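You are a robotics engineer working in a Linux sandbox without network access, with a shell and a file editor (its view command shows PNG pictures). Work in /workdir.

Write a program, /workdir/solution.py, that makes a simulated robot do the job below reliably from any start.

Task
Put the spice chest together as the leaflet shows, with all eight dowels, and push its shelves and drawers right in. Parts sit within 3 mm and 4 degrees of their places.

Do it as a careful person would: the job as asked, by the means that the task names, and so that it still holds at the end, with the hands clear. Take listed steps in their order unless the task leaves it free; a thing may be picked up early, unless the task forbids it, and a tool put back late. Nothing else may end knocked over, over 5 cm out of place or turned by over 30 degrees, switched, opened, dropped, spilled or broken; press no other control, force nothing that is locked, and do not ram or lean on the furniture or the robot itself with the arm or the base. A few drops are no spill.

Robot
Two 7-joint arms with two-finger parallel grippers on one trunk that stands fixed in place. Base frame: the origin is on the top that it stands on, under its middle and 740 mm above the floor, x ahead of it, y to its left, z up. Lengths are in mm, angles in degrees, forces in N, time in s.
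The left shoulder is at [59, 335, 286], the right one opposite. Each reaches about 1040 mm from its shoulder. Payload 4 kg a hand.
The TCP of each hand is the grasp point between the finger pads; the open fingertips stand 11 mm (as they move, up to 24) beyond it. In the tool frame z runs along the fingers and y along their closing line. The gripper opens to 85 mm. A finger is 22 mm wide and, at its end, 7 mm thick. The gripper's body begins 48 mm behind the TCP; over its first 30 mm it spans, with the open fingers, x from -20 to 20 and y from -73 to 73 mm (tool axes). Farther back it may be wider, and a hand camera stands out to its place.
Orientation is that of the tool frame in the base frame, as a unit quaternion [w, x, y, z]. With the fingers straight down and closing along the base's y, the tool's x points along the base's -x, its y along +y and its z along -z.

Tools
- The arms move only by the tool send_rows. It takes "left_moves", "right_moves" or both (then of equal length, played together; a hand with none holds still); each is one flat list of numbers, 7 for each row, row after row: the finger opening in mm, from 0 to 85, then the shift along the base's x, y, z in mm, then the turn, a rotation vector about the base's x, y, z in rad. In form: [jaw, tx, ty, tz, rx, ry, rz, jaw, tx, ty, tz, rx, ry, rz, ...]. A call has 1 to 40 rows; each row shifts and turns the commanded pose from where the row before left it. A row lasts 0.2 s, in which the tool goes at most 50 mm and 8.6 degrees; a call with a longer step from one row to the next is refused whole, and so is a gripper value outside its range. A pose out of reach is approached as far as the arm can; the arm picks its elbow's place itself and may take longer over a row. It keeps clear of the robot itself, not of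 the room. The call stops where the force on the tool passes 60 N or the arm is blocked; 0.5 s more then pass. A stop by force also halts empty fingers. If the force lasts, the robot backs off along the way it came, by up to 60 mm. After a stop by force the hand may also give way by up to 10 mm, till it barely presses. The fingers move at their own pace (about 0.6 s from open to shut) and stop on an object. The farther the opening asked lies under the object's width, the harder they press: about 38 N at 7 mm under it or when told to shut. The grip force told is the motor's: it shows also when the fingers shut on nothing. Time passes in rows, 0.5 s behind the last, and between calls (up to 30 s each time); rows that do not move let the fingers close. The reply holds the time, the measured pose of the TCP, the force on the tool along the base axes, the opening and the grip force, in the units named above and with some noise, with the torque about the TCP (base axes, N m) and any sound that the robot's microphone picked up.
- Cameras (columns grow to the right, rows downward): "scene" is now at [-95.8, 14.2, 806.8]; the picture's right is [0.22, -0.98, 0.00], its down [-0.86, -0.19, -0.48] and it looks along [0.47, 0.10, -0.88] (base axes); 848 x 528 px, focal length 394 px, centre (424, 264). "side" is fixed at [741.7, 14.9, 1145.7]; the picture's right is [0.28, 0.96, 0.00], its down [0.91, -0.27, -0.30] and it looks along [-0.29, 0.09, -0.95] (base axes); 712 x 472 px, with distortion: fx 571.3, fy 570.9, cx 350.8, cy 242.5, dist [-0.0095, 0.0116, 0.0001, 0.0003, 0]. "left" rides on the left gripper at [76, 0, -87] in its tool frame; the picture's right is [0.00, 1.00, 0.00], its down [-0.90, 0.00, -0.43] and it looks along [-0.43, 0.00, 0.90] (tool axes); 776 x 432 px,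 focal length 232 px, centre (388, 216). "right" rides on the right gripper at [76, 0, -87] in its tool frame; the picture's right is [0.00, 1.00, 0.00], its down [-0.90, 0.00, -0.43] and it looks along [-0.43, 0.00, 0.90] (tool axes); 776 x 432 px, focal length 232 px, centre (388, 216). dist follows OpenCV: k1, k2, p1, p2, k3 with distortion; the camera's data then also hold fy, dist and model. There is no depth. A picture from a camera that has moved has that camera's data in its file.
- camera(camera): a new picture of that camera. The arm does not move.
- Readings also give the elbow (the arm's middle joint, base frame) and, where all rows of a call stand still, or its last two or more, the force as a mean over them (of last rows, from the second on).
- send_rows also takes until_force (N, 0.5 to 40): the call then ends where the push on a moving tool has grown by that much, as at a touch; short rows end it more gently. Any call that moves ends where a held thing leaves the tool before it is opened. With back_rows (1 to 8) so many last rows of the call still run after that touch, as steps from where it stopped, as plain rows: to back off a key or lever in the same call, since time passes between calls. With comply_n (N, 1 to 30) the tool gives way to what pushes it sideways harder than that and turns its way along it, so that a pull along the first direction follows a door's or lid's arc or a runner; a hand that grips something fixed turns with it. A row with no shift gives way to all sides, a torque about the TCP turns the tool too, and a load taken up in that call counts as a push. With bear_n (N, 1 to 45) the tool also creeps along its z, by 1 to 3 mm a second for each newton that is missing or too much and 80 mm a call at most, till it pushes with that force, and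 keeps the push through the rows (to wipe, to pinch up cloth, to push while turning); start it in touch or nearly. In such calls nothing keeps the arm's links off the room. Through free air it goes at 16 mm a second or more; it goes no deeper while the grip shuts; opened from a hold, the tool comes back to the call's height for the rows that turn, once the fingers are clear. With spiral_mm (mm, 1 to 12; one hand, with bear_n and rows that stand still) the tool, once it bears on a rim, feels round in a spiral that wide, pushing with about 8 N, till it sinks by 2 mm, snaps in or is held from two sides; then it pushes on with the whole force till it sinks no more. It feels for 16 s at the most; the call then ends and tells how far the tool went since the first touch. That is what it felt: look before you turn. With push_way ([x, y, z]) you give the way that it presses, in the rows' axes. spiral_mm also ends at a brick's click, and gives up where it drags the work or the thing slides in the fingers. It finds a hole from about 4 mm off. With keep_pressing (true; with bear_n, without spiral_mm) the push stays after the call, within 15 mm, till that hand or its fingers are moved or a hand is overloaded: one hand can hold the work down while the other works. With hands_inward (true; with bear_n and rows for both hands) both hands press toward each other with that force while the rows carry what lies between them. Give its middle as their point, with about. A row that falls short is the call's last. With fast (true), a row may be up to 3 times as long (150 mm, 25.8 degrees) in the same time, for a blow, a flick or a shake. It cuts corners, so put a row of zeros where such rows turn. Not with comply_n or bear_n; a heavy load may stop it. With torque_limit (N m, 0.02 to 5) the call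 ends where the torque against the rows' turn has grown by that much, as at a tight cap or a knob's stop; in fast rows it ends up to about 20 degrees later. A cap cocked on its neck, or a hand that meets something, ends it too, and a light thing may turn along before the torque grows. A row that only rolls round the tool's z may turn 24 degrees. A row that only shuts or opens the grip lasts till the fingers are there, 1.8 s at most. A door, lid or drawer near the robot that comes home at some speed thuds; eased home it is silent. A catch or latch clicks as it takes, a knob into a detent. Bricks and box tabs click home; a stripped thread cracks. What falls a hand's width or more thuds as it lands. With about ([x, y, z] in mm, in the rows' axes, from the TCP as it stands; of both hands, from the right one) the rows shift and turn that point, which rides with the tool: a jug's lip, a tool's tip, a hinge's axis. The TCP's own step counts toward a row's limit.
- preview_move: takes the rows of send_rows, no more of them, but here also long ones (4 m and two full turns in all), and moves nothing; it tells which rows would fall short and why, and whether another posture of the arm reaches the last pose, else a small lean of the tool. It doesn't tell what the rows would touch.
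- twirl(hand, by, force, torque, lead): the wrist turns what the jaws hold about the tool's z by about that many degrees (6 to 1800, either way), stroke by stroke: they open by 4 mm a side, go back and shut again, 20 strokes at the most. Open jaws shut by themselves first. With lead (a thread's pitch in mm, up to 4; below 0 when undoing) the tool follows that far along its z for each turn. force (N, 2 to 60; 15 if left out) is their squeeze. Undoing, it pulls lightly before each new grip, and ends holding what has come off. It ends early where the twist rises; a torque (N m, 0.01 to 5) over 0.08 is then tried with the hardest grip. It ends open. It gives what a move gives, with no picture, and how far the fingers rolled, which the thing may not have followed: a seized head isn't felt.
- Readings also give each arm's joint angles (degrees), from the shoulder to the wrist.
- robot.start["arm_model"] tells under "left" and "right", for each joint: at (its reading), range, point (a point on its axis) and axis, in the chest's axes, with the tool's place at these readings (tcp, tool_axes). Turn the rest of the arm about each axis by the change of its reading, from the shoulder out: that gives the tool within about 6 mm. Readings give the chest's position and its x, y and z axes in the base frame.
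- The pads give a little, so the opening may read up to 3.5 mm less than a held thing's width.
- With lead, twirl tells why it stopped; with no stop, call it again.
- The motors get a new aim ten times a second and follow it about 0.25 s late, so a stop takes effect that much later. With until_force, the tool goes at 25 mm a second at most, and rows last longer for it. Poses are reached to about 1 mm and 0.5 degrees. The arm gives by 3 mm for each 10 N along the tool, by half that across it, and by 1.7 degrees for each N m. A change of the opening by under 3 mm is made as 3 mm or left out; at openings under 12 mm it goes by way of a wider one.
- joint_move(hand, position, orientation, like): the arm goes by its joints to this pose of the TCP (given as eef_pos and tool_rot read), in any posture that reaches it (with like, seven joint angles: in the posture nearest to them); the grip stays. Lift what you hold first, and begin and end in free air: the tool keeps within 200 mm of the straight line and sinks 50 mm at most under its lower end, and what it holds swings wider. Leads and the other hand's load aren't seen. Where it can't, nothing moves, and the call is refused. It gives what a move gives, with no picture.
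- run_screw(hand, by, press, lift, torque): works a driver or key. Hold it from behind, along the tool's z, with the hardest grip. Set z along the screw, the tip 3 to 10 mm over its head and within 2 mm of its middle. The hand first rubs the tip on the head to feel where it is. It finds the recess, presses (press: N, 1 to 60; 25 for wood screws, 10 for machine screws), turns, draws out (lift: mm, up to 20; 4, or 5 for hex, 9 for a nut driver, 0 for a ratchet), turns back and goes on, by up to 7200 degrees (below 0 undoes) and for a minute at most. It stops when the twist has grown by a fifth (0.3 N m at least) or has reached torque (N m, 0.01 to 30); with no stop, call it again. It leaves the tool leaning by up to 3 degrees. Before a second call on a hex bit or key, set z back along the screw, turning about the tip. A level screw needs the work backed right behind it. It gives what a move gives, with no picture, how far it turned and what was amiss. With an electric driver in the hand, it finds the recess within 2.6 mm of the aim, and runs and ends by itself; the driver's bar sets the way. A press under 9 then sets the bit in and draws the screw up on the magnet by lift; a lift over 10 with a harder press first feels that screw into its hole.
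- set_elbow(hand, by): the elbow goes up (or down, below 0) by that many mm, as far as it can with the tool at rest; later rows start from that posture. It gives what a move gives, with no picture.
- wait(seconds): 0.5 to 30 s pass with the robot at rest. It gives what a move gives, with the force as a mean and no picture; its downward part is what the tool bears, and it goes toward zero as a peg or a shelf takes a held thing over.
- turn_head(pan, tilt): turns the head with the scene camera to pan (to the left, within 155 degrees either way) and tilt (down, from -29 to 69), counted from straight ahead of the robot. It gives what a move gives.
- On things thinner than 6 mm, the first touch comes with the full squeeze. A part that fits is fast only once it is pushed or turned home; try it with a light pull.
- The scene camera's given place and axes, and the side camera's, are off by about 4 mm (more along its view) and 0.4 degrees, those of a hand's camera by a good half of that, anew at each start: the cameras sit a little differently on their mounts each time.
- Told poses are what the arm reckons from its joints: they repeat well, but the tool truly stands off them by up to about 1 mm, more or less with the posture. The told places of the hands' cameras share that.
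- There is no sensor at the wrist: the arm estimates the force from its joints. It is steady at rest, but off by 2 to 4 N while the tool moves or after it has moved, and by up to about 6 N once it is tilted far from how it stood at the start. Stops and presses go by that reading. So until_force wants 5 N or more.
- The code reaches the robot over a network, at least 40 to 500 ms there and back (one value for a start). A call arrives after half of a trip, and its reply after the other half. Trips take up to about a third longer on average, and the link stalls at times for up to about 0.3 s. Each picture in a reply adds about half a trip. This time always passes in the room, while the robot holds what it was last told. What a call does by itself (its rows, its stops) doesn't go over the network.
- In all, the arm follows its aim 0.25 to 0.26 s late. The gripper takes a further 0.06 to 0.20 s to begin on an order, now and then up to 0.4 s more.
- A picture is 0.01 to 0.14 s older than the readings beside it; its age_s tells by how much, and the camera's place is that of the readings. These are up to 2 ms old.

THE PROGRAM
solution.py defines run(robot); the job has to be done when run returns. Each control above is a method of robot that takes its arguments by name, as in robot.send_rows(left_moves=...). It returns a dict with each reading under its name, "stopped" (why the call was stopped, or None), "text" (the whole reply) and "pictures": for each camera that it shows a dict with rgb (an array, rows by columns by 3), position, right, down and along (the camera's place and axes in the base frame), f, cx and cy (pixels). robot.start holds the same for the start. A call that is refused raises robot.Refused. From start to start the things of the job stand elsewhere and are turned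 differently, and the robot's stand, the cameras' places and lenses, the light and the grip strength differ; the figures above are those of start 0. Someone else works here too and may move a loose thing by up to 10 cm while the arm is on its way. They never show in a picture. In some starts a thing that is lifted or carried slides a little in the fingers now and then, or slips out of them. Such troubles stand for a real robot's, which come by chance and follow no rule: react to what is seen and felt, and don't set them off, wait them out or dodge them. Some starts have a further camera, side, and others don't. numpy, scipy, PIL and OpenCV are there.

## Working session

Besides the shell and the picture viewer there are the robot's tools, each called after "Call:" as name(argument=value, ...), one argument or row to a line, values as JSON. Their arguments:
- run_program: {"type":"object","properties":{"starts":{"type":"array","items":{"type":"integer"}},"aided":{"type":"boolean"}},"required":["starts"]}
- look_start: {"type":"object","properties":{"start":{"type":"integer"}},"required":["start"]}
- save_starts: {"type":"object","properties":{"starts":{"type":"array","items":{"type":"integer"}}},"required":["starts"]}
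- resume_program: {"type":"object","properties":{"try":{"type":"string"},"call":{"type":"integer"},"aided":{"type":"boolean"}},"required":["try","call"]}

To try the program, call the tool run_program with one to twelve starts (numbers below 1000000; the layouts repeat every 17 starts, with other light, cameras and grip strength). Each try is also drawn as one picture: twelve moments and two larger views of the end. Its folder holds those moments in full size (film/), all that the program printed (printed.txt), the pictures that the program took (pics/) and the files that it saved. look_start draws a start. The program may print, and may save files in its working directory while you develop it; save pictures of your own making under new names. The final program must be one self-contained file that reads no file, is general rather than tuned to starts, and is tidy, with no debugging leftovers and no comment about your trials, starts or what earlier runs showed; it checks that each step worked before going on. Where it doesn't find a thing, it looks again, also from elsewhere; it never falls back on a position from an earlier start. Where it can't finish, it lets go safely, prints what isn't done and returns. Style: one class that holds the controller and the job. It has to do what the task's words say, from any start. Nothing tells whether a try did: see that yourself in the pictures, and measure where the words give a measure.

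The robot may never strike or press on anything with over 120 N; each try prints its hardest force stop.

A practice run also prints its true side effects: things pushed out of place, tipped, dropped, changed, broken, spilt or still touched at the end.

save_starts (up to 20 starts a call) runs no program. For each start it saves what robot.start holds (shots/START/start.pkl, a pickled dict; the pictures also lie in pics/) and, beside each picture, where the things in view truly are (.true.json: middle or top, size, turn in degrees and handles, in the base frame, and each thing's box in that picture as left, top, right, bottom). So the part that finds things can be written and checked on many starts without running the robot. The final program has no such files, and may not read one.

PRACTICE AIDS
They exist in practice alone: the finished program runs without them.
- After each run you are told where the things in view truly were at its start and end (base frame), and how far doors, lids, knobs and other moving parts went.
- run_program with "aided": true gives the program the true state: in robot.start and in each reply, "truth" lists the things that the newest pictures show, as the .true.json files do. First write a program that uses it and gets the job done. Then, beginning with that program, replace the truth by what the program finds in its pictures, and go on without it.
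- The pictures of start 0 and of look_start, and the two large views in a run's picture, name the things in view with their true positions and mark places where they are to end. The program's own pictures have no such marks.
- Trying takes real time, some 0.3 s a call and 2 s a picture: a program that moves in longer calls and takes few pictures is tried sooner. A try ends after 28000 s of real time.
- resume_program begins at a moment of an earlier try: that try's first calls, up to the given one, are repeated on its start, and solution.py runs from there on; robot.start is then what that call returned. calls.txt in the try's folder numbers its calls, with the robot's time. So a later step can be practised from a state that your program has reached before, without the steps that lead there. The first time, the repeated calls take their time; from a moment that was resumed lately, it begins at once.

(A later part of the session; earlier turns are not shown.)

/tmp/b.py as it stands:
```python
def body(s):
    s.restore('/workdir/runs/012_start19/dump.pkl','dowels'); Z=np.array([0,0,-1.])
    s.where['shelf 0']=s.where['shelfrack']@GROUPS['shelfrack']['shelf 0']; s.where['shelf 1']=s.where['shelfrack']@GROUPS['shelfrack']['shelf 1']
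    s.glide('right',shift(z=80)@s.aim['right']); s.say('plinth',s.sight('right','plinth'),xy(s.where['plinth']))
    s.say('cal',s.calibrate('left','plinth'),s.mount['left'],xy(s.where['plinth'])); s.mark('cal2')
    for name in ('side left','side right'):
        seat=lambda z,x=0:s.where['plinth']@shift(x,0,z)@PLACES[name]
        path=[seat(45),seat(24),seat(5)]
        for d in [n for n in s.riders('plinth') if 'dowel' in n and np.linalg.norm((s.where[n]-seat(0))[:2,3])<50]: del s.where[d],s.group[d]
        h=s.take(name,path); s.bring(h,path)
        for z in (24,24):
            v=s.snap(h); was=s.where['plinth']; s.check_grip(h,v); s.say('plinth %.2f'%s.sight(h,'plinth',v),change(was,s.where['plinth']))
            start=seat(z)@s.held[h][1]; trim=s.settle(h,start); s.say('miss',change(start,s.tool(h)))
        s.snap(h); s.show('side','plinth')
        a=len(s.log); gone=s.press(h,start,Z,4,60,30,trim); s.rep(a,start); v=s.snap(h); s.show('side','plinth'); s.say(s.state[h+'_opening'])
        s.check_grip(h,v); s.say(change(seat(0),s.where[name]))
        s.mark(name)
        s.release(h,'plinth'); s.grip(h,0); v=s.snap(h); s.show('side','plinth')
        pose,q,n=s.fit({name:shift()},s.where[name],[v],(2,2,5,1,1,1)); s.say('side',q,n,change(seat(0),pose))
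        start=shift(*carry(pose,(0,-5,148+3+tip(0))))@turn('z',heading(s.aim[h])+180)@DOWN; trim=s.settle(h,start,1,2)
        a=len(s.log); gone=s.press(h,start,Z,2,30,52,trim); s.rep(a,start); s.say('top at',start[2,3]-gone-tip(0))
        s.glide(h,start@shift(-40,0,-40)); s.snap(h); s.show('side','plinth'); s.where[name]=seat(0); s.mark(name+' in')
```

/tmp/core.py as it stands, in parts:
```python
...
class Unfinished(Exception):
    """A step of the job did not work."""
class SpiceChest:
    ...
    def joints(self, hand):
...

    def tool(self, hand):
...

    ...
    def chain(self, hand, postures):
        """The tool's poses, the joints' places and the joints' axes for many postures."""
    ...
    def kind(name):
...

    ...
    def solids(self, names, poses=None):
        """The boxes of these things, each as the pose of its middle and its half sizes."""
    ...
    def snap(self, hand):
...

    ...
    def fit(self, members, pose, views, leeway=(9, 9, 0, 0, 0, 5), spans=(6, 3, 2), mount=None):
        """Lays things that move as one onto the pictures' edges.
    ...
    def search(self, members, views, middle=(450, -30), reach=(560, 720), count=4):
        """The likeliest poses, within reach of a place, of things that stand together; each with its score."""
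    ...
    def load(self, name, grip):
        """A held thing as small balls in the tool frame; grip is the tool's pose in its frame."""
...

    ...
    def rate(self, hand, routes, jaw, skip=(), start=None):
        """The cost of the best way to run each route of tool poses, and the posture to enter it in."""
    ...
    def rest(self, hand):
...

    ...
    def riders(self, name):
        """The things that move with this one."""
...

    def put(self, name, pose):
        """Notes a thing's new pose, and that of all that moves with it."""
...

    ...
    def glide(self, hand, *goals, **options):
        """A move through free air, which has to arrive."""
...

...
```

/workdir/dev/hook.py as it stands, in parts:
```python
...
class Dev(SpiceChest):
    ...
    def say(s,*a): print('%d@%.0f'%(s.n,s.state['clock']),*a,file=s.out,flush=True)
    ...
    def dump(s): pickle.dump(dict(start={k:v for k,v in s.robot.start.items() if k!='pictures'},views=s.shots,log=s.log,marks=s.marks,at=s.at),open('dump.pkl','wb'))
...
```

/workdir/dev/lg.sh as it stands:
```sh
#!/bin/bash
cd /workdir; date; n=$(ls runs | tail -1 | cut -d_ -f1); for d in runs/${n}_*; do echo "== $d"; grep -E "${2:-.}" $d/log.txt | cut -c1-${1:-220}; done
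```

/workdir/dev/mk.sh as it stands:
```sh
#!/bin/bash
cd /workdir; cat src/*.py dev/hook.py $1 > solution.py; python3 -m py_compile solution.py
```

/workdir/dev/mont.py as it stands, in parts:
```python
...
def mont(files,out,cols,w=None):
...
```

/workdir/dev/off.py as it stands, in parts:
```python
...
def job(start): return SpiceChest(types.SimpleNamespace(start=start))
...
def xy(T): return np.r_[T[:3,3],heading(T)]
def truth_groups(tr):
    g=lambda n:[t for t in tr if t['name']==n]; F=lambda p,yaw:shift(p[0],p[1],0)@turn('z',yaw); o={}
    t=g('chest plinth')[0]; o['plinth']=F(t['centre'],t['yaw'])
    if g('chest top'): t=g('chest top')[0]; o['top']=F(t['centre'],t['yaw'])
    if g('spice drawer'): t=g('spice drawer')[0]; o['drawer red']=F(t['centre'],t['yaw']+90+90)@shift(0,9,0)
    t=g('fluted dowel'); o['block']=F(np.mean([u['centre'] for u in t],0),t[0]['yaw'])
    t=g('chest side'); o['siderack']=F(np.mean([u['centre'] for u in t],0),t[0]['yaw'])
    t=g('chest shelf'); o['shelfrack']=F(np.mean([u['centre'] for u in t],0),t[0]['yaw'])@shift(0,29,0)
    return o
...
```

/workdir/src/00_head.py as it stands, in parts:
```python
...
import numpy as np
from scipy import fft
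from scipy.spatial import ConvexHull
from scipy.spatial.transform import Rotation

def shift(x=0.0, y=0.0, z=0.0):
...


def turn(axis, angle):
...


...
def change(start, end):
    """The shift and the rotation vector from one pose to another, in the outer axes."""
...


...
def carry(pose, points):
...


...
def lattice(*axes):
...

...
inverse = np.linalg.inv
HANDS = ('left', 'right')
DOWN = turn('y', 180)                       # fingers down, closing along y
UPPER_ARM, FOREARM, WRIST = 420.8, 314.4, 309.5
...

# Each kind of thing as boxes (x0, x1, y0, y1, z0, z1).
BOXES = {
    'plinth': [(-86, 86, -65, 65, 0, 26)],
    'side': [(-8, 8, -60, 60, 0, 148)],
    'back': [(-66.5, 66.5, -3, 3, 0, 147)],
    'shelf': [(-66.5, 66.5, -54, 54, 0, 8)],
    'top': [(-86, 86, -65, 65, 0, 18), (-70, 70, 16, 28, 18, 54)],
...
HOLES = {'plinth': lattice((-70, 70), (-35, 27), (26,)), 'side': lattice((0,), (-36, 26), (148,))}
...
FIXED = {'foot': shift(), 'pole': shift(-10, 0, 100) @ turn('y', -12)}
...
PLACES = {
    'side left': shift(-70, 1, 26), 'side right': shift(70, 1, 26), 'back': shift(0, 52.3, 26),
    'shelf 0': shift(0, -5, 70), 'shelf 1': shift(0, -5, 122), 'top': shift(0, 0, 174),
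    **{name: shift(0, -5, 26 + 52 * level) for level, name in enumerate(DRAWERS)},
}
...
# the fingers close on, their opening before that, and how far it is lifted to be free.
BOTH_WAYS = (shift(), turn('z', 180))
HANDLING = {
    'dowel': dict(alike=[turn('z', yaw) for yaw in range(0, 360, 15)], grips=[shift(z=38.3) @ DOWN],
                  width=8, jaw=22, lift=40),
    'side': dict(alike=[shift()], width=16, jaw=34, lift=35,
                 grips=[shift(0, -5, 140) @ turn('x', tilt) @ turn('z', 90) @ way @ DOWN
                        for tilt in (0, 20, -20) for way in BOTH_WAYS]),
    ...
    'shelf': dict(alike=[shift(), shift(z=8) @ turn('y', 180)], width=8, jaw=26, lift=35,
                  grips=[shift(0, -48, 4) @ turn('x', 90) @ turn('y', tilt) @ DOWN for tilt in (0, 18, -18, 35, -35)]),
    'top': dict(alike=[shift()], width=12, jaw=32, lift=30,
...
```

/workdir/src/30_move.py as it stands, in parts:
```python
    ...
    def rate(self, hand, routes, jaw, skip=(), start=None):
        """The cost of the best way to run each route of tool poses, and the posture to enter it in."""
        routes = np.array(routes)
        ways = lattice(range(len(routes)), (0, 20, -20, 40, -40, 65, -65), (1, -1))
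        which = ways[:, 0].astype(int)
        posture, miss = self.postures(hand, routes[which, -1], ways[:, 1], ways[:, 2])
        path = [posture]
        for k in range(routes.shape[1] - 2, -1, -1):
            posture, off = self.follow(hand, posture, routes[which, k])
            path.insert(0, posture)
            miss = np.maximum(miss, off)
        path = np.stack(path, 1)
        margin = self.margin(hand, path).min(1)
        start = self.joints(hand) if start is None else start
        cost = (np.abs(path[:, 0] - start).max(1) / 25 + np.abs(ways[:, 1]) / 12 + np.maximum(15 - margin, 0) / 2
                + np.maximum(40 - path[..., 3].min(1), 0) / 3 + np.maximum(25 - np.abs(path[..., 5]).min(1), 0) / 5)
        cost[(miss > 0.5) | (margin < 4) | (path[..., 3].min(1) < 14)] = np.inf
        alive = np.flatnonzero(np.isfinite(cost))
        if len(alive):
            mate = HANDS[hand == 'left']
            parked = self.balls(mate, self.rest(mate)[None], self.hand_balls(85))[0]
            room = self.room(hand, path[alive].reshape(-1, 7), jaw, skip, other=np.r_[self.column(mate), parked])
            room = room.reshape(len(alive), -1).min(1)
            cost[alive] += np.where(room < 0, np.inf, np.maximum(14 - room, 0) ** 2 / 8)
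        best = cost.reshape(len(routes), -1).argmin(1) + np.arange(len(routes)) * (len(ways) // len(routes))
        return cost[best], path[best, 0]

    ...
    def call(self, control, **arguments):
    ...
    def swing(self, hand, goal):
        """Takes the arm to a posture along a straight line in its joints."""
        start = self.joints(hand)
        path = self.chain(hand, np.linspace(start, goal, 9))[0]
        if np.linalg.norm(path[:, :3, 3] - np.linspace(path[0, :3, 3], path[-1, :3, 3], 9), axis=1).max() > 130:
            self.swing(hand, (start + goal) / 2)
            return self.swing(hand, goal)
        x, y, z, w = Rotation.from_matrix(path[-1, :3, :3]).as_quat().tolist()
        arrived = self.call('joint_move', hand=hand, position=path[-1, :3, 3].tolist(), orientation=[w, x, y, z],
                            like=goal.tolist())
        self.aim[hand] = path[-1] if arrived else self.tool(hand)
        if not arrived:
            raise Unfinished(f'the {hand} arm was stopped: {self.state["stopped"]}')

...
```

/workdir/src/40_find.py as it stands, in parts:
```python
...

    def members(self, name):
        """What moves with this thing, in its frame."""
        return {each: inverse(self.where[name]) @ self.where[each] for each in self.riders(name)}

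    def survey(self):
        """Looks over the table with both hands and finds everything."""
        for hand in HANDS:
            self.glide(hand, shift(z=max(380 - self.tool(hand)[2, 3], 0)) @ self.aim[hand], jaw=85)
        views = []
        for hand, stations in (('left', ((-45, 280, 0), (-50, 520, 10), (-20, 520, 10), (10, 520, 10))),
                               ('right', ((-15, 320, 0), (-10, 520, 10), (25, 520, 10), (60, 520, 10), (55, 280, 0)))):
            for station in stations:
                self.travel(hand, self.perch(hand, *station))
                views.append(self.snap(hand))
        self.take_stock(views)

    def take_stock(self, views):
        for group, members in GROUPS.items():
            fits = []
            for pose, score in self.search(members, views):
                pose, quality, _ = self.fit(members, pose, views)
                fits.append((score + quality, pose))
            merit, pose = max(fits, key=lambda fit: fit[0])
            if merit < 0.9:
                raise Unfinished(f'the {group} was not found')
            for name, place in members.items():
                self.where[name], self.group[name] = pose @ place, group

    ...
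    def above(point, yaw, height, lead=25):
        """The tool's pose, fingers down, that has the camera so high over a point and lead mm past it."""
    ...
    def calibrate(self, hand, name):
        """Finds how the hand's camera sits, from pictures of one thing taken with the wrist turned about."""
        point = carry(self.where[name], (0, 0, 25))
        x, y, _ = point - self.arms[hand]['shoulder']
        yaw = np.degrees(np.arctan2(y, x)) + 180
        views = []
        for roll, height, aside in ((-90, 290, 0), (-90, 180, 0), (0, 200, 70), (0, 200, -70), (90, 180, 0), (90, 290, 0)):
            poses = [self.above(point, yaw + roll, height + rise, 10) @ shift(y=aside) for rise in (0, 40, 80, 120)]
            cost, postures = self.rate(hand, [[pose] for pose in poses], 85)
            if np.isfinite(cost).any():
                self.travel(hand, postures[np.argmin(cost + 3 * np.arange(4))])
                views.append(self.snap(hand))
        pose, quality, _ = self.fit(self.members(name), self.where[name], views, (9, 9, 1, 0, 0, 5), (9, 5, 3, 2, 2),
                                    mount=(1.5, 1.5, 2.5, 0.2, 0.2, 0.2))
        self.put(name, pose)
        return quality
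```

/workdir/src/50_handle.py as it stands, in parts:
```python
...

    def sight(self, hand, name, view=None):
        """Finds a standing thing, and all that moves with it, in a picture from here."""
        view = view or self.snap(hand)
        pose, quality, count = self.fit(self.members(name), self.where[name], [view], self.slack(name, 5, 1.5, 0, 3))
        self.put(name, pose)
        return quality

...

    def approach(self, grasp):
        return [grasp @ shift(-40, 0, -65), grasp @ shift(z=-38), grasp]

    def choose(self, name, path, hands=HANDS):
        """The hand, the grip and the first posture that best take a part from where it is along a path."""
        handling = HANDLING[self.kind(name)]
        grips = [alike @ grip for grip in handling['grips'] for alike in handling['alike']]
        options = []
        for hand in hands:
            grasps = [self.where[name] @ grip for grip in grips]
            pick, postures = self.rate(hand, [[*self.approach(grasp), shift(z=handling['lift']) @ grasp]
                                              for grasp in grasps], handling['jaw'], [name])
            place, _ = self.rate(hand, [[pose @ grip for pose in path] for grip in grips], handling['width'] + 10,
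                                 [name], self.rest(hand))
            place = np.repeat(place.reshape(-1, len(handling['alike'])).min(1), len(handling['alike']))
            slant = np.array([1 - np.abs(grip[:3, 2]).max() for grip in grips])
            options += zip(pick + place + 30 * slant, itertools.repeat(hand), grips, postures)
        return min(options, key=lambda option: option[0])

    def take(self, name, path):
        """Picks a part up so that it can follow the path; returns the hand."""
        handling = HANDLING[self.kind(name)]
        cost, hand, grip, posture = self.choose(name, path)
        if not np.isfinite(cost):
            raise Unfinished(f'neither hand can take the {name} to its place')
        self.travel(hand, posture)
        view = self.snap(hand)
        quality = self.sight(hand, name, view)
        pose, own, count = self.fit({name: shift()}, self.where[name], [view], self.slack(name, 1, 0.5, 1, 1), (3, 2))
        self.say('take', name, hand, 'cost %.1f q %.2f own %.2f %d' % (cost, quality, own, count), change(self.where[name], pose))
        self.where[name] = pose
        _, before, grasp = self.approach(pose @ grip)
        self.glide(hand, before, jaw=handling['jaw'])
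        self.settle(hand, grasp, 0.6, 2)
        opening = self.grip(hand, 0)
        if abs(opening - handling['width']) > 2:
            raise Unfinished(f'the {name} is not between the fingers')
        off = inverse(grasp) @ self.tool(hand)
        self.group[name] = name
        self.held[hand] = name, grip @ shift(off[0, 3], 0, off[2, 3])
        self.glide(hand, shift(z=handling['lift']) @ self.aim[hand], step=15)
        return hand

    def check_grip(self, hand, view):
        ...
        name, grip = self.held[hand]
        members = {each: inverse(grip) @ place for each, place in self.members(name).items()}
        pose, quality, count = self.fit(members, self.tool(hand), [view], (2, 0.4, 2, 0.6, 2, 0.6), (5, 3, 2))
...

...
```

```bash
cd /workdir && sed -i "s/t\['yaw'\]+90+90/t['yaw']/" dev/off.py && python3 - <<'E'
p='src/40_find.py'; t=open(p).read()
a=t.index("    def members"); b=t.index("    def survey")
t=t[:a]+'''    def cluster(self, names):
        """These things' poses in a level frame under their middle, and that frame."""
        frame = shift(*np.mean([pose[:2, 3] for pose, _ in self.solids(names)], 0))
        return {name: inverse(frame) @ self.where[name] for name in names}, frame

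    def sight(self, name, views, reach=25):
        """Finds a standing thing, and all that moves with it, near where it was; tells whether it is there."""
        members, frame = self.cluster(self.riders(name))
        pose, quality, count = self.fit(members, frame, views, (5, 5, 1.5, 0, 0, 3))
        if quality < SURE:
            for guess, _ in self.search(members, views, frame[:2, 3], (reach, reach), 3):
                guess, merit, seen = self.fit(members, guess, views, (5, 5, 1.5, 0, 0, 3))
                if merit > quality + 0.1 and seen > count / 2:
                    pose, quality = guess, merit
        self.say('   sight', name, '%.2f %d' % (quality, count), change(frame, pose)[[0, 1, 2, 5]])
        if quality >= LIKELY:
            self.put(name, pose @ members[name])
        return quality >= LIKELY

    def refine(self, name, views, leeway, spans=(3, 2)):
        """Fits one part by itself, where it may sit a little differently among the others."""
        members, frame = self.cluster([name])
        pose, quality, count = self.fit(members, frame, views, leeway, spans)
        self.say('   refine', name, '%.2f %d' % (quality, count), change(frame, pose))
        if quality >= LIKELY:
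            self.where[name] = pose @ members[name]
        return quality >= LIKELY

'''+t[b:]
a=t.index("        pose, quality, _ = self.fit(self.members(name)")
t=t[:a]+'''        self.sight(name, views)
        members, frame = self.cluster(self.riders(name))
        pose, quality, _ = self.fit(members, frame, views, (9, 9, 1, 0, 0, 5), (9, 5, 3, 2, 2),
                                    mount=(1.5, 1.5, 2.5, 0.2, 0.2, 0.2))
        self.put(name, pose @ members[name])
        return quality
'''
open(p,'w').write(t)
p='src/50_handle.py'; t=open(p).read()
a=t.index("    def sight"); b=t.index("    def approach")
t=t[:a]+t[b:]
a=t.index("        view = self.snap(hand)\n        quality"); b=t.index("        self.glide(hand, before")
t=t[:a]+'''        views = [self.snap(hand)]
        self.say('take', name, hand, 'cost %.1f' % cost)
        self.sight(name, views)
        self.refine(name, views, (1, 1, 0.3, 0.5, 0.5, 1))
        _, before, grasp = self.approach(self.where[name] @ grip)
'''+t[b:]
t=t.replace("members = {each: inverse(grip) @ place for each, place in self.members(name).items()}","members = {each: inverse(self.tool(hand)) @ self.where[each] for each in self.riders(name)}")
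open(p,'w').write(t)
p='src/00_head.py'; t=open(p).read()
t=t.replace("\n\n# Each kind of thing as boxes","\nSURE, LIKELY = 0.7, 0.5                     # shares of a thing's edges that a picture has to bear out\n\n# Each kind of thing as boxes")
open(p,'w').write(t)
t=open('/tmp/b.py').read()
t=t.replace("s.say('plinth',s.sight('right','plinth'),xy(s.where['plinth']))","s.sight('plinth',[s.snap('right')])")
t=t.replace("s.say('plinth %.2f'%s.sight(h,'plinth',v),change(was,s.where['plinth']))","s.sight('plinth',[v])")
open('/tmp/b.py','w').write(t)
E
dev/mk.sh /tmp/b.py
```

```text
(no output)
```

Call:
resume_program(
  try="012_start19",
  call=187,
  aided=true,
)

```text
start 19: the program ran to its end; ended at 361 s after 74 calls; force stops 0; side effects: chest side right is still touched; picture: runs/014_start19/film.png
truly, at the start (base frame, mm): chest plinth middle [426.0, 67.0, 13.0], turned -129.0 degrees; chest side middle [148.0, 29.0, 82.0], turned 46.0 degrees; chest side middle [199.0, 81.0, 82.0], turned -134.0 degrees; chest back middle [99.0, -102.0, 82.0], turned 26.0 degrees; chest shelf middle [151.0, -210.0, 62.0], turned 26.0 degrees; chest shelf middle [126.0, -158.0, 62.0], turned 26.0 degrees; fluted dowel middle [428.0, -159.0, 26.0], turned 47.0 degrees; fluted dowel middle [453.0, -133.0, 26.0], turned 47.0 degrees; fluted dowel middle [477.0, -106.0, 26.0], turned 47.0 degrees; fluted dowel middle [502.0, -80.0, 26.0], turned 47.0 degrees; fluted dowel middle [396.0, -129.0, 26.0], turned 47.0 degrees; fluted dowel middle [420.0, -103.0, 26.0], turned 47.0 degrees; fluted dowel middle [445.0, -76.0, 26.0], turned 47.0 degrees; fluted dowel middle [469.0, -50.0, 26.0], turned 47.0 degrees; chest top middle [699.0, 469.0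, 27.0], turned -121.0 degrees; spice drawer middle [781.0, 291.0, 21.0], turned 123.0 degrees
truly, at the end (base frame, mm): chest plinth middle [431.0, 74.0, 13.0], turned -128.0 degrees; chest side middle [476.0, 129.0, 100.0], turned -128.0 degrees; chest side middle [196.0, 382.0, 400.0], turned -164.0 degrees; chest back middle [99.0, -102.0, 82.0], turned 26.0 degrees; chest shelf middle [151.0, -210.0, 62.0], turned 26.0 degrees; chest shelf middle [126.0, -158.0, 62.0], turned 26.0 degrees; fluted dowel middle [427.0, -161.0, 26.0], turned 48.0 degrees; fluted dowel middle [451.0, -134.0, 26.0], turned 48.0 degrees; fluted dowel middle [409.0, 3.0, 28.0], turned 5.0 degrees; fluted dowel middle [496.0, 113.0, 28.0], turned 31.0 degrees; fluted dowel middle [395.0, -131.0, 26.0], turned 48.0 degrees; fluted dowel middle [419.0, -105.0, 26.0], turned 48.0 degrees; fluted dowel middle [360.0, 41.0, 28.0], turned 121.0 degrees; fluted dowel middle [447.0, 151.0, 28.0], turned 64.0 degrees; chest top middle [699.0, 469.0, 27.0], turned -121.0 degrees; spice drawer middle [781.0, 291.0, 21.0], turned 123.0 degrees
FAILED Refused('it found no way there; nothing moved')
```

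```bash
cd /workdir && dev/lg.sh 720 | sed 's/^[0-9]*@//'
```

```text
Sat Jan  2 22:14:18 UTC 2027
== runs/014_start19
259    sight plinth 0.77 212 [4.43 6.45 0.72 0.6 ]
290    sight plinth 0.44 1146 [ 2.52  0.72 -0.72  0.15]
290 cal 0.7328874048443488 [1.75 1.38 1.2  0.01 0.19 0.08] [ 431.89   74.26    0.55 -128.17]
290 MARK cal2
301 take side left right cost 6.7
301    sight side left 0.88 247 [-0.27 -3.14 -0.15 -0.19]
301    refine side left 0.98 73 [-0.07  0.05 -0.    0.02  0.02 -0.  ]
316    grip q 0.91 50 [ 0.05  0.17  0.18  0.08 -0.04  0.08]
316    sight plinth 0.79 105 [0.68 0.27 1.01 0.07]
317 miss [-0.12  0.28  0.71  0.05 -0.12 -0.04]
317    grip q 0.91 51 [-0.33  0.2   0.27  0.06  0.02 -0.  ]
317    sight plinth 0.81 105 [-0.61 -0.3   0.04 -0.1 ]
318 miss [-0.05  0.35 -0.5   0.09 -0.18  0.06]
318    truth [('plinth', [431, 75, 13], -128, 0, [0.0, 26.0]), ('t side', [476, 129, 126], -128, 0, [51.0, 200.0]), ('t side', [199, 81, 82], -134, 180, [8.0, 156.0])]
330      7.9 [0.1 0.6] [0 -1 2] | 10.4 [0.3 0.3] [-1 -2 1] | 13.9 [-0.3 -0.9] [-1 0 1] | 18.3 [0. -0.5] [0 1 1] | 21.2 [-0.2 -0.6] [1 -1 2] | 24.3 [0.4 -0.2] [-1 -1 2] | 26.1 [-0.1 -0.3] [-1 0 -1] | 26.1 [-0.1 0.2] [0 0 -6] | 26.1 [-0.2 0.1] [0 -1 -10] | 26.1 [-0.2 0.1] [-1  0 -15] | 26.1 [-0.2 -0. ] [0  0 -19] | 26.2 [-0.1 0.1] [0 -1 -24] | 27.5 [0.2 -0. ] [0  0 -27] | 27.5 [0.2 0.2] [0 -1 2]
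330    truth [('plinth', [431, 74, 13], -128, 0, [0.0, 26.0]), ('t side', [476, 129, 100], -128, 0, [26.0, 174.0]), ('t side', [199, 81, 82], -134, 180, [8.0, 156.0])]
330 16.1
330    grip q 0.94 49 [ 0.17 -0.08 -1.45  0.04 -0.22 -0.2 ]
330 [-0.15 -0.19 -2.06  0.08  0.16  0.04]
330 MARK side left
334    truth [('plinth', [431, 74, 13], -128, 0, [0.0, 26.0]), ('t side', [476, 129, 100], -128, 0, [26.0, 174.0]), ('t side', [199, 81, 82], -134, 180, [8.0, 156.0])]
334 side 0.8901670292640725 36 [-0.13 -0.23 -0.9   0.14  0.18  0.13]
346 STOP send_rows stopped in row 1 (right hand): the arm was blocked; the commanded pose is now the measured one ['stops so far: 1']
347      4.1 [-0.2 -0.2] [-1 0 -1] | 4.1 [-0.2 0.2] [0 -1 -5] | 4.1 [-0.2 0.1] [-1  0 -11] | 4.2 [-0.2 0.4] [-1  0 -14] | 4.5 [0.1 0.1] [-1  1 -19] | 4.5 [-0. -0.2] [0  1 -23] | 4.6 [-0. -0.2] [0  0 -27] | 4.6 [-0. -0.2] [0  2 -32] | 4.4 [-0.4 -0.3] [0  1 -36] | 4.4 [-0.3 -0.3] [-1  1 -40] | 4.4 [-0.3 -0.3] [0  2 -44] | 4.4 [-0.3 -0.2] [0  1 -48] | 4.2 [-0.3 0. ] [-1 1 0] | 4.2 [-0.2 -0.3] [-1 1 0]
347 top at 173.5056900911875
348    truth [('plinth', [431, 74, 13], -128, 0, [0.0, 26.0]), ('t side', [476, 129, 100], -128, 0, [26.0, 174.0]), ('t side', [199, 81, 82], -134, 180, [8.0, 156.0])]
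348 MARK side left in
351 take side right right cost 5.5
351    sight side right 0.71 154 [ 0.04 -0.16 -0.18  0.08]
351    refine side right 1.00 70 [-0.02  0.02 -0.02  0.02  0.01  0.02]
360 Traceback (most recent call last):
  File "solution.py", line 1011, in run
    try: body(s)
         ~~~~^^^
  File "solution.py", line 1024, in body
    h=s.take(name,path); s.bring(h,path)
                         ~~~~~~~^^^^^^^^
  File "solution.py", line 964, in bring
    self.travel(hand, postures[cost.argmin()])
    ~~~~~~~~~~~^^^^^^^^^^^^^^^^^^^^^^^^^^^^^^^
  File "solution.py", line 776, in travel
    self.swing(each, stop)
    ~~~~~~~~~~^^^^^^^^^^^^
  File "solution.py", line 755, in swing
    self.swing(hand, (start + goal) / 2)
    ~~~~~~~~~~^^^^^^^^^^^^^^^^^^^^^^^^^^
  File "solution.py", line 756, in swing
    return self.swing(hand, goal)
           ~~~~~~~~~~^^^^^^^^^^^^
  File "solution.py", line 758, in swing
    arrived = self.call('joint_move', hand=hand, position=path[-1, :3, 3].tolist(), orientation=[w, x, y, z],
                        like=goal.tolist())
  File "solution.py", line 983, in call
    s.n+=1; ok=super().call(control,**k)
               ~~~~~~~~~~~~^^^^^^^^^^^^^
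  File "solution.py", line 718, in call
    self.state = getattr(self.robot, control)(**arguments)
                 ~~~~~~~~~~~~~~~~~~~~~~~~~~~~^^^^^^^^^^^^^
           ~~~~~~~~~~~~^^
Refused: it found no way there; nothing moved
```

```bash
cd /workdir && cat > /tmp/t.py <<'E'
import sys; sys.path.insert(0,'/workdir/dev')
from off import *
d=pickle.load(open('/workdir/runs/014_start19/dump.pkl','rb'))
for l in d['log'][-4:]: print(l['n'],l['tool'][:3,3],l['q'])
s=job(d['start']); s.say=print; s.__dict__.update(pickle.loads(d['marks']['side left in']))
print(s.arms['right']['range'].T)
v=d['views'][-1]; s.state=dict(s.state); l=d['log'][-1]
for k in HANDS: s.state[k+'_joint angles']=v['q'][k]
s.state['right_joint angles']=l['q']; name='side right'
path=[s.where['plinth']@shift(0,0,z)@PLACES[name] for z in (45,24,5)]
grip=inverse(s.where[name])@s.chain('right',l['q'][None])[0][0]
print(s.rate('right',[[p@HANDLING['side']['grips'][k] for p in path] for k in (0,1)],26,[name]))
E
python3 /tmp/t.py; tail -8 runs/014_start19/calls.txt
```

```text
256 [202.8  76.7 147.8] [  70.3   27.    -0.2  103.3    0.1   49.6 -114.7]
257 [202.5  76.6 147.5] [  70.3   27.    -0.2  103.4    0.1   49.5 -114.7]
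258 [202.4  76.8 182.9] [  70.4   24.    -0.2  100.4    0.    55.5 -114.7]
259 [202.4  76.6 303.2] [  70.3   17.3   -0.2   86.5    0.    76.2 -114.7]
[[-175. -126. -175.    2. -175. -117. -175.]
 [ 175.  126.  175.  145.  175.  117.  175.]]
(array([8.31, 1.18]), array([[  25.26,   32.31,  -35.18,   87.01, -160.45,  -66.92, -102.17],
       [  47.1 ,   27.74,    0.04,   87.93,   -0.02,   64.34,  -85.26]]))
253 351.1 s joint_move
254 351.2 s camera
255 352.3 s send_rows
256 353.4 s send_rows
257 354.6 s send_rows
258 355.8 s send_rows
259 357.3 s send_rows
260 360.4 s joint_move
```

```bash
cd /workdir && cat >> dev/off.py <<'E'
def layout(n):
    d=pickle.load(open(f'/tmp/lay_start{n}.pkl','rb')); s=job(d['start']); s.where=d['where']; s.group=d['group']; s.say=lambda *a:None
    for h in HANDS: s.state[h+'_joint angles']=s.rest(h)
    return s
def plan_view(s,extra=(),title='',k=0.36):
    im=np.full((int(1200*k),int(1450*k),3),255,np.uint8); P=lambda p:(int((800-p[1])*k),int((1050-p[0])*k))
    def box(pose,half,col):
        c=carry(pose,lattice((-1,1),(-1,1),(-1,1))*half); cv2.polylines(im,[cv2.convexHull(np.array([P(p) for p in c]))],True,col,1,cv2.LINE_AA)
    for n in s.where:
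        col={'plinth':(255,0,0),'drawer':(0,0,255),'top':(0,140,0)}.get(s.kind(n),(90,90,90))
        for pose,half in s.solids([n]): box(pose,half,col)
    T=s.where['plinth']; cv2.arrowedLine(im,P(T[:3,3]),P(carry(T,(0,-110,0))),(255,0,0),2)
    for h in HANDS: cv2.circle(im,P(s.arms[h]['shoulder']),int(52*k),(0,0,0),2)
    for T,col in extra: box(T,np.array([86,65,1]),col); cv2.arrowedLine(im,P(T[:3,3]),P(carry(T,(0,-110,0))),col,1)
    cv2.putText(im,title,(5,15),0,.5,(0,0,0),1); return im
E
cat > /tmp/t.py <<'E'
import sys; sys.path.insert(0,'/workdir/dev')
from off import *
mont([plan_view(layout(n),title=str(n)) for n in (17,18,19,20,21,24)],'/tmp/m.png',3)
ims=[cv2.resize(cv2.imread(f'/workdir/shots/{n}/pics/000_scene.png')[0:420,100:780],(390,241),interpolation=cv2.INTER_AREA) for n in (5,6,8,9,10,12,13,14,15,16)]
mont(ims,'/tmp/m2.png',4)
E
python3 /tmp/t.py
```

```text
(no output)
```

View /tmp/m.png

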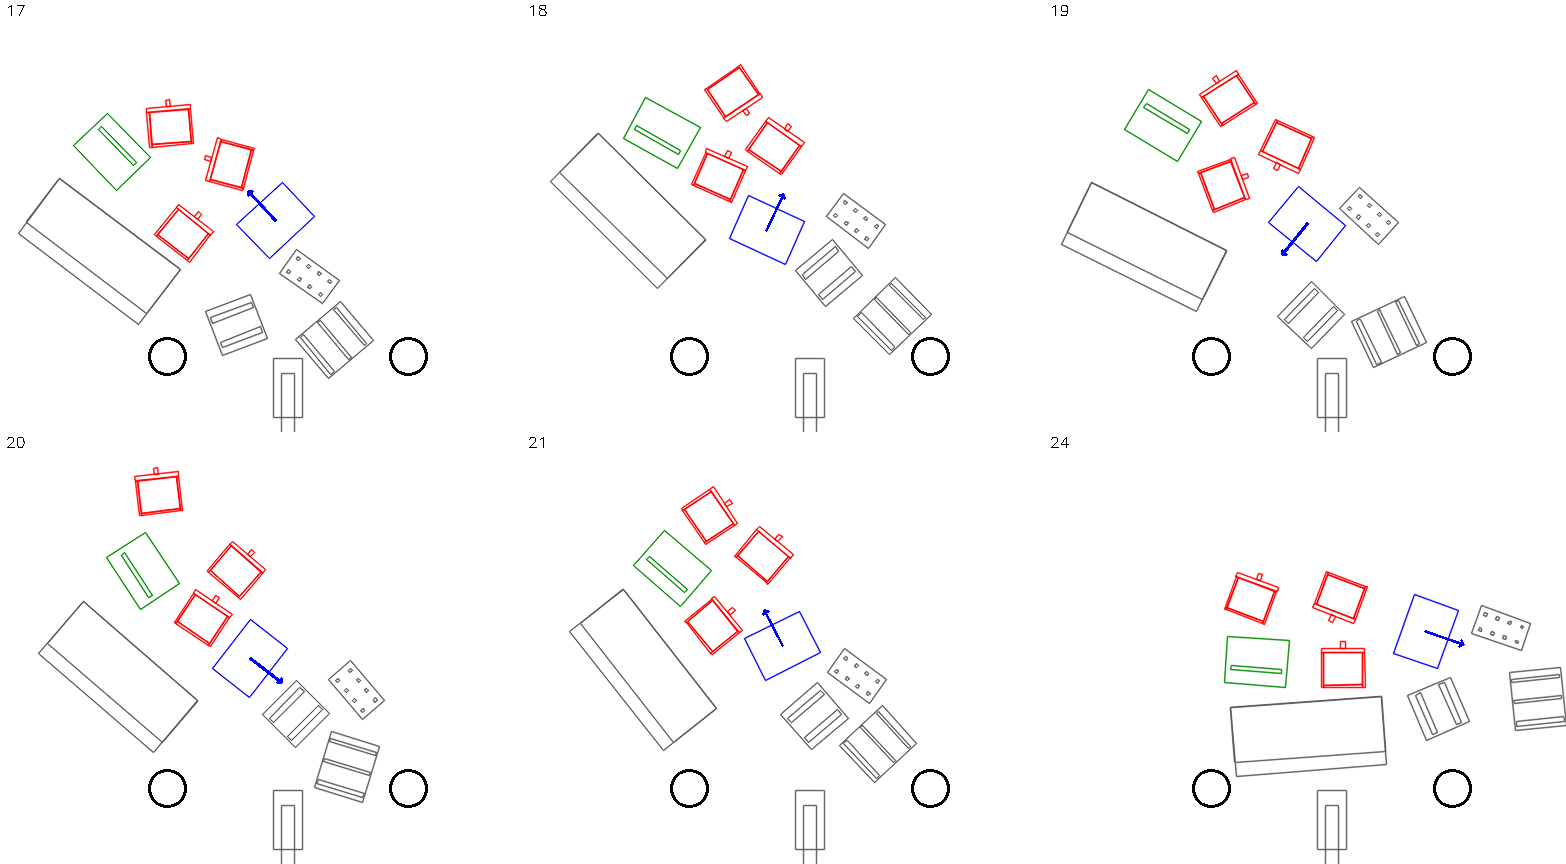

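View /tmp/m2.png

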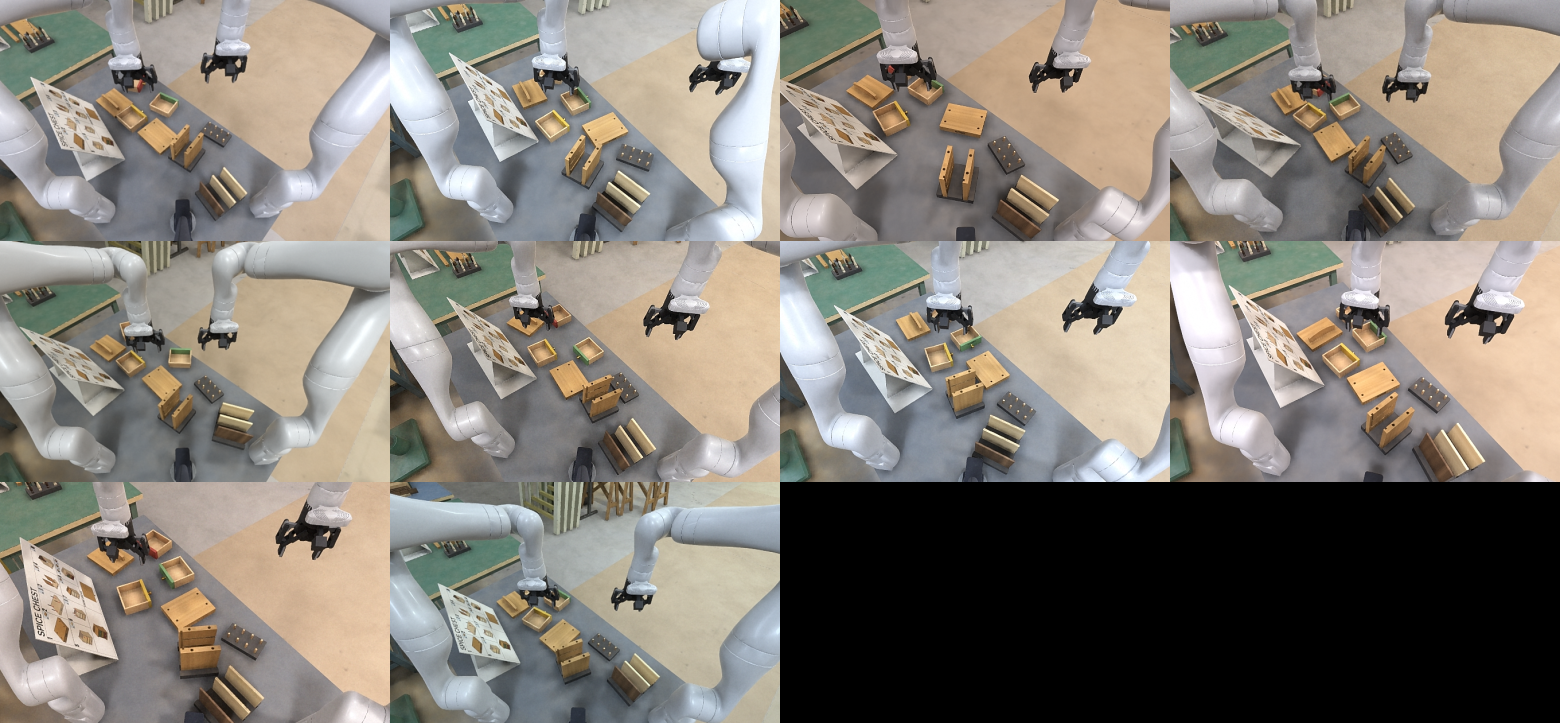

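```bash
cd /workdir && python3 - <<'E'
p='src/00_head.py'; t=open(p).read()
t=t.replace("from scipy import fft\nfrom scipy.spatial import ConvexHull\n","from scipy import fft, sparse\n")
t=t.replace("for tilt in (0, 18, -18, 35, -35)]),","for tilt in SKEWS]),").replace("BOTH_WAYS = (shift(), turn('z', 180))\n","BOTH_WAYS = (shift(), turn('z', 180))\nSKEWS = (0, 18, -18, 36, -36, 54, -54)\n")
t=t.replace("HANDLING = {\n","HANDLING = {\n    'plinth': dict(alike=[shift()], width=70, jaw=85, lift=30,\n                   grips=[shift(x, -4, 44.5) @ way @ DOWN for x in (-70, 70) for way in BOTH_WAYS]),\n")
open(p,'w').write(t)
p='src/30_move.py'; t=open(p).read()
t=t.replace("""        start = self.joints(hand) if start is None else start
        cost = (np.abs(path[:, 0] - start).max(1) / 25 + np.abs(ways[:, 1]) / 12 + np.maximum(15 - margin, 0) / 2
""","""        start = np.broadcast_to(self.joints(hand) if start is None else start, (len(routes), 7))[which]
        cost = (np.abs(path[:, 0] - start).max(1) / 30 + np.abs(ways[:, 1]) / 12 + np.maximum(15 - margin, 0) / 2
                + 3 * (ways[:, 2] < 0) + 3 * (path[:, 0, 5] * start[:, 5] < 0)
""")
a=t.index("        if np.linalg.norm(path[:, :3, 3] - np.linspace"); b=t.index("        self.aim[hand] = path[-1] if arrived")
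t=t[:a]+'''        places = path[:, :3, 3]
        direct = (np.linalg.norm(places - np.linspace(places[0], places[-1], 9), axis=1).max() < 130
                  and places[:, 2].min() > places[[0, -1], 2].min() - 30)
        x, y, z, w = Rotation.from_matrix(path[-1, :3, :3]).as_quat().tolist()
        try:
            arrived = direct and self.call('joint_move', hand=hand, position=places[-1].tolist(),
                                           orientation=[w, x, y, z], like=goal.tolist())
        except self.robot.Refused:
            self.say('REFUSED', start, goal)
            if np.abs(goal - start).max() < 30:
                return self.glide(hand, *path[1:])
            direct = False
        if not direct:
            self.swing(hand, (start + goal) / 2)
            return self.swing(hand, goal)
'''+t[b:]
open(p,'w').write(t)
p='src/50_handle.py'; t=open(p).read()
a=t.index("    def choose"); b=t.index("    def take")
t=t[:a]+'''    def picks(self, hand, name, grips, pose, skip=()):
        """For each grip, the cost of taking a part from that pose, the like grip to use and the first posture."""
        handling = HANDLING[self.kind(name)]
        alike = np.array([[each @ grip for each in handling['alike']] for grip in grips])
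        cost, postures = self.rate(hand, [[*self.approach(grasp), shift(z=handling['lift']) @ grasp]
                                          for grasp in pose @ alike.reshape(-1, 4, 4)], handling['jaw'], [name, *skip])
        best = cost.reshape(alike.shape[:2]).argmin(1) + np.arange(len(grips)) * alike.shape[1]
        slant = 1 - np.abs(np.array(grips)[:, :3, 2]).max(1)
        return cost[best] + 15 * slant, alike.reshape(-1, 4, 4)[best], postures[best]

    def choose(self, name, path, grips=None):
        """The cost, hand, grip and first posture that best take a part from where it is along a path."""
        handling = HANDLING[self.kind(name)]
        options = [(np.inf, None, None, None)]
        for hand in HANDS:
            for cost, grip, posture in zip(*self.picks(hand, name, grips or handling['grips'], self.where[name])):
                if cost < min(option[0] for option in options):
                    place, _ = self.rate(hand, [[pose @ alike @ grip for pose in path] for alike in handling['alike']],
                                         handling['width'] + 10, self.riders(name) if name == 'plinth' else [name], posture)
                    options.append((cost + place.min(), hand, grip, posture))
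        return min(options, key=lambda option: option[0])

'''+t[b:]
open(p,'w').write(t)
E
cat > src/45_site.py <<'E'

    # ------------------------------------------------------------------ room on the table

    def footprints(self, names, above=0):
        """The corners of these things' boxes, where they stand higher than that, and of the arms' feet."""
        corners = [carry(pose, lattice((-1, 1), (-1, 1), (-1, 1)) * half) for pose, half in self.solids(names)]
        feet = [arm['shoulder'] + lattice((-48, 48), (-48, 48), (0,)) for arm in self.arms.values()]
        return [each for each in corners if each[:, 2].max() > above] + feet

    @staticmethod
    def chart(footprints):
        """A function that tells how far points lie outside these footprints, seen from above."""
        def cells(points):
            return np.clip(((points[..., :2] + (600, 1200)) / 2).round().astype(np.int32), 0, (999, 1199))

        image = np.zeros((1000, 1200), np.uint8)
        for points in footprints:
            cv2.fillConvexPoly(image, cv2.convexHull(cells(points)[:, ::-1].copy()), 1)
        distance = 2 * (cv2.distanceTransform(1 - image, cv2.DIST_L2, 5) - cv2.distanceTransform(image, cv2.DIST_L2, 5))
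        return lambda points: distance[tuple(np.moveaxis(cells(points), -1, 0))]

    @staticmethod
    def rim(x0, x1, y0, y1):
        xs, ys = (np.linspace(low, high, int((high - low) / 12) + 2) for low, high in ((x0, x1), (y0, y1)))
        return np.r_[lattice(xs, (y0, y1), (0,)), lattice((x0, x1), ys, (0,))]

    @staticmethod
    def spread(poses, points):
        return points @ poses[:, :3, :3].transpose(0, 2, 1) + poses[:, None, :3, 3]

    def slides(self):
        """Poses that the plinth can be slid to on the table, what that costs, and the pose before each."""
        others = [name for name in self.where if name not in self.riders('plinth')]
        free, tall = self.chart(self.footprints(others)), self.chart(self.footprints(others, 70))
        offsets = np.arange(-300, 301, 10)
        shape = (48, len(offsets), len(offsets))
        poses = np.repeat([self.where['plinth'] @ turn('z', 7.5 * k) for k in range(48)], len(offsets) ** 2, 0)
        poses[:, :2, 3] += np.tile(lattice(offsets, offsets), (48, 1))
        origin = len(offsets) ** 2 // 2
        near = np.flatnonzero((self.table(poses[:, :3, 3]) < -40) & (free(poses[:, :3, 3]) > 60)
                              | (np.arange(len(poses)) == origin))
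        rim = self.spread(poses[near], self.rim(*BOXES['plinth'][0][:4]))
        room, weight = free(rim).min(1), np.full(len(poses), np.inf)
        weight[near] = (1 + np.maximum(20 - room, 0) / 5 + np.maximum(4 - room, 0) * 10
                        + np.maximum(45 - tall(rim).min(1), 0) / 12)
        weight[near[(room < -4) & (near != origin)]] = np.inf
        index, links = np.arange(len(poses)).reshape(shape), []
        for step in lattice((-1, 0, 1), (-1, 0, 1), (-1, 0, 1)).astype(int)[14:]:
            ends = np.array([index, np.roll(index, step, (0, 1, 2))]).reshape(2, -1)
            ends = ends[:, np.isfinite(weight[ends]).all(0)]
            ends = ends[:, np.abs(poses[ends[0], :2, 3] - poses[ends[1], :2, 3]).max(1) < 15]
            links.append(np.r_[ends, [weight[ends].mean(0) * np.linalg.norm(step)]])
        first, second, length = np.concatenate(links, 1)
        graph = sparse.coo_matrix((length, (first.astype(int), second.astype(int))), (len(poses),) * 2)
        return poses, *sparse.csgraph.dijkstra(graph, False, origin, return_predecessors=True)

    def shelf_path(self, chest, name):
        return [chest @ shift(y=-out) @ PLACES[name] for out in (122, 60, 0)]

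    def find_site(self):
        """The way to slide the plinth to where the shelves and drawers can go in from its front."""
        poses, effort, before = self.slides()
        gone = [*self.riders('plinth'), 'side left', 'side right', 'back']
        free = self.chart(self.footprints([name for name in self.where if name not in gone]))
        sites = np.flatnonzero(np.isfinite(effort))
        sites = sites[self.table(self.spread(poses[sites], HOLES['plinth'])).max(1) < -8]
        room = free(self.spread(poses[sites], np.r_[self.rim(-86, 86, -65, 65), self.rim(-76, 76, -205, -65)])).min(1)
        sites, room = sites[room > 6], room[room > 6]
        grips = HANDLING['shelf']['grips']
        options = []
        for hand in HANDS:
            shoulder = self.arms[hand]['shoulder']
            reach = np.linalg.norm(poses[sites, :2, 3] - shoulder[:2], axis=1)
            picks = np.max([self.picks(hand, name, grips, self.where[name], gone)[0] for name in ('shelf 0', 'shelf 1')], 0)
            for grip, pick in zip(grips, picks):
                lane = np.array([carry(pose @ grip, lattice((0,), (0,), np.linspace(-WRIST, -90, 6)))
                                 for pose in self.shelf_path(shift(), 'shelf 0')])
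                gap = free(self.spread(poses[sites], lane.reshape(-1, 3))).min(1)
                span = np.linalg.norm(self.spread(poses[sites], lane[:, 0]) - shoulder, axis=2)
                cost = (pick + effort[sites] / 25 + np.maximum(25 - room, 0) / 6 + np.maximum(65 - gap, 0) / 5
                        + np.maximum(span.max(1) - 640, 0) / 25 + np.maximum(np.abs(reach - 460) - 90, 0) / 25)
                cost[(gap < 48) | (span.min(1) < 300) | (span.max(1) > 710) | (reach > 640) | (reach < 300)] = np.inf
                chosen = []
                for k in np.argsort(cost)[:np.isfinite(cost).sum()][:600]:
                    if all(np.linalg.norm(change(poses[sites[k]], poses[sites[j]]) * (1, 1, 0, 0, 0, 2)) > 25
                           for j in chosen) and len(chosen) < 10:
                        chosen.append(k)
                if chosen:
                    routes = [[pose @ alike @ grip for pose in self.shelf_path(poses[sites[k]], 'shelf 0')]
                              for k in chosen for alike in HANDLING['shelf']['alike']]
                    place = self.rate(hand, routes, 18, gone, self.rest(hand))[0].reshape(-1, 2).min(1)
                    options += zip(cost[chosen] + place, sites[chosen])
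                    self.say(hand, np.degrees(np.arcsin(grip[0, 2])).round(), 'pick %.1f' % pick, np.min(cost[chosen] + place).round(1))
        cost, site = min(options, default=(np.inf, None))
        if not np.isfinite(cost):
            raise Unfinished('there is no room to slide the shelves in')
        way = [site]
        while before[way[0]] >= 0:
            way.insert(0, before[way[0]])
        return list(poses[way])
E
python3 - <<'E'
p='/workdir/src/40_find.py'; t=open(p).read()
t=t.replace("        self.take_stock(views)\n","        self.take_stock(views)\n        self.table = self.chart([np.concatenate(self.footprints([name for name in self.where if name not in FIXED]))])\n")
open(p,'w').write(t)
p='/workdir/dev/off.py'; t=open(p).read()
t=t.replace("    for h in HANDS: s.state[h+'_joint angles']=s.rest(h)\n","    for h in HANDS: s.state[h+'_joint angles']=s.rest(h)\n    s.table=s.chart([np.concatenate(s.footprints([n for n in s.where if n not in FIXED]))])\n")
open(p,'w').write(t)
E
cat > /tmp/t.py <<'E'
import sys; sys.path.insert(0,'/workdir/dev')
from off import *
from multiprocessing import Pool
def one(n):
    s=layout(n); L=[]; s.say=lambda *a:L.append(' '.join(map(str,a)))
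    for i in range(4): del s.where[f'dowel {i}'],s.group[f'dowel {i}']
    t=time.time()
    try: way=s.find_site()
    except Unfinished as e: way=[]; L.append(str(e))
    print(n,'%.0fs'%(time.time()-t),len(way),' | '.join(L),flush=True)
    return plan_view(s,[(T,(255,220,180)) for T in way[::3]]+[(T,(255,0,255)) for T in way[-1:]],str(n))
with Pool(2) as p: mont(p.map(one,(17,18,19,20,21,24,28))[1:],'/tmp/m.png',3)
E
OMP_NUM_THREADS=1 python3 /tmp/t.py
```

```text
17 1s 14 right -18.0 pick 9.5 19.3 | right 18.0 pick 6.0 15.6 | right -36.0 pick 10.3 23.3 | right 36.0 pick 6.1 15.3 | right -54.0 pick 16.2 32.6 | right 54.0 pick 11.7 20.7
19 1s 20 left 0.0 pick 13.9 inf | left 18.0 pick 3.7 inf | right -18.0 pick 11.6 36.4 | right 18.0 pick 7.9 27.1
18 3s 23 left -18.0 pick 4.9 38.9 | left 18.0 pick 4.3 22.9 | left -36.0 pick 7.5 50.0 | left -54.0 pick 14.0 inf | right -18.0 pick 12.9 25.8 | right 18.0 pick 7.4 22.2 | right -36.0 pick 10.5 20.7 | right 36.0 pick 5.5 22.1 | right -54.0 pick 16.6 26.8 | right 54.0 pick 11.2 29.3
20 2s 10 left -18.0 pick 3.8 inf | left -36.0 pick 11.3 inf | right -18.0 pick 10.0 18.6 | right 18.0 pick 6.3 15.0 | right -36.0 pick 10.6 25.0 | right 36.0 pick 6.5 15.3 | right -54.0 pick 17.0 30.1 | right 54.0 pick 12.2 21.2
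24 0s 0 there is no room to slide the shelves in
21 2s 13 left 0.0 pick 3.1 inf | left -18.0 pick 3.7 44.5 | right -18.0 pick 8.7 20.2 | right 18.0 pick 4.6 14.9 | right -36.0 pick 10.5 27.9 | right 36.0 pick 5.6 15.6 | right -54.0 pick 17.1 46.8 | right 54.0 pick 11.3 21.1
28 0s 0 there is no room to slide the shelves in
```

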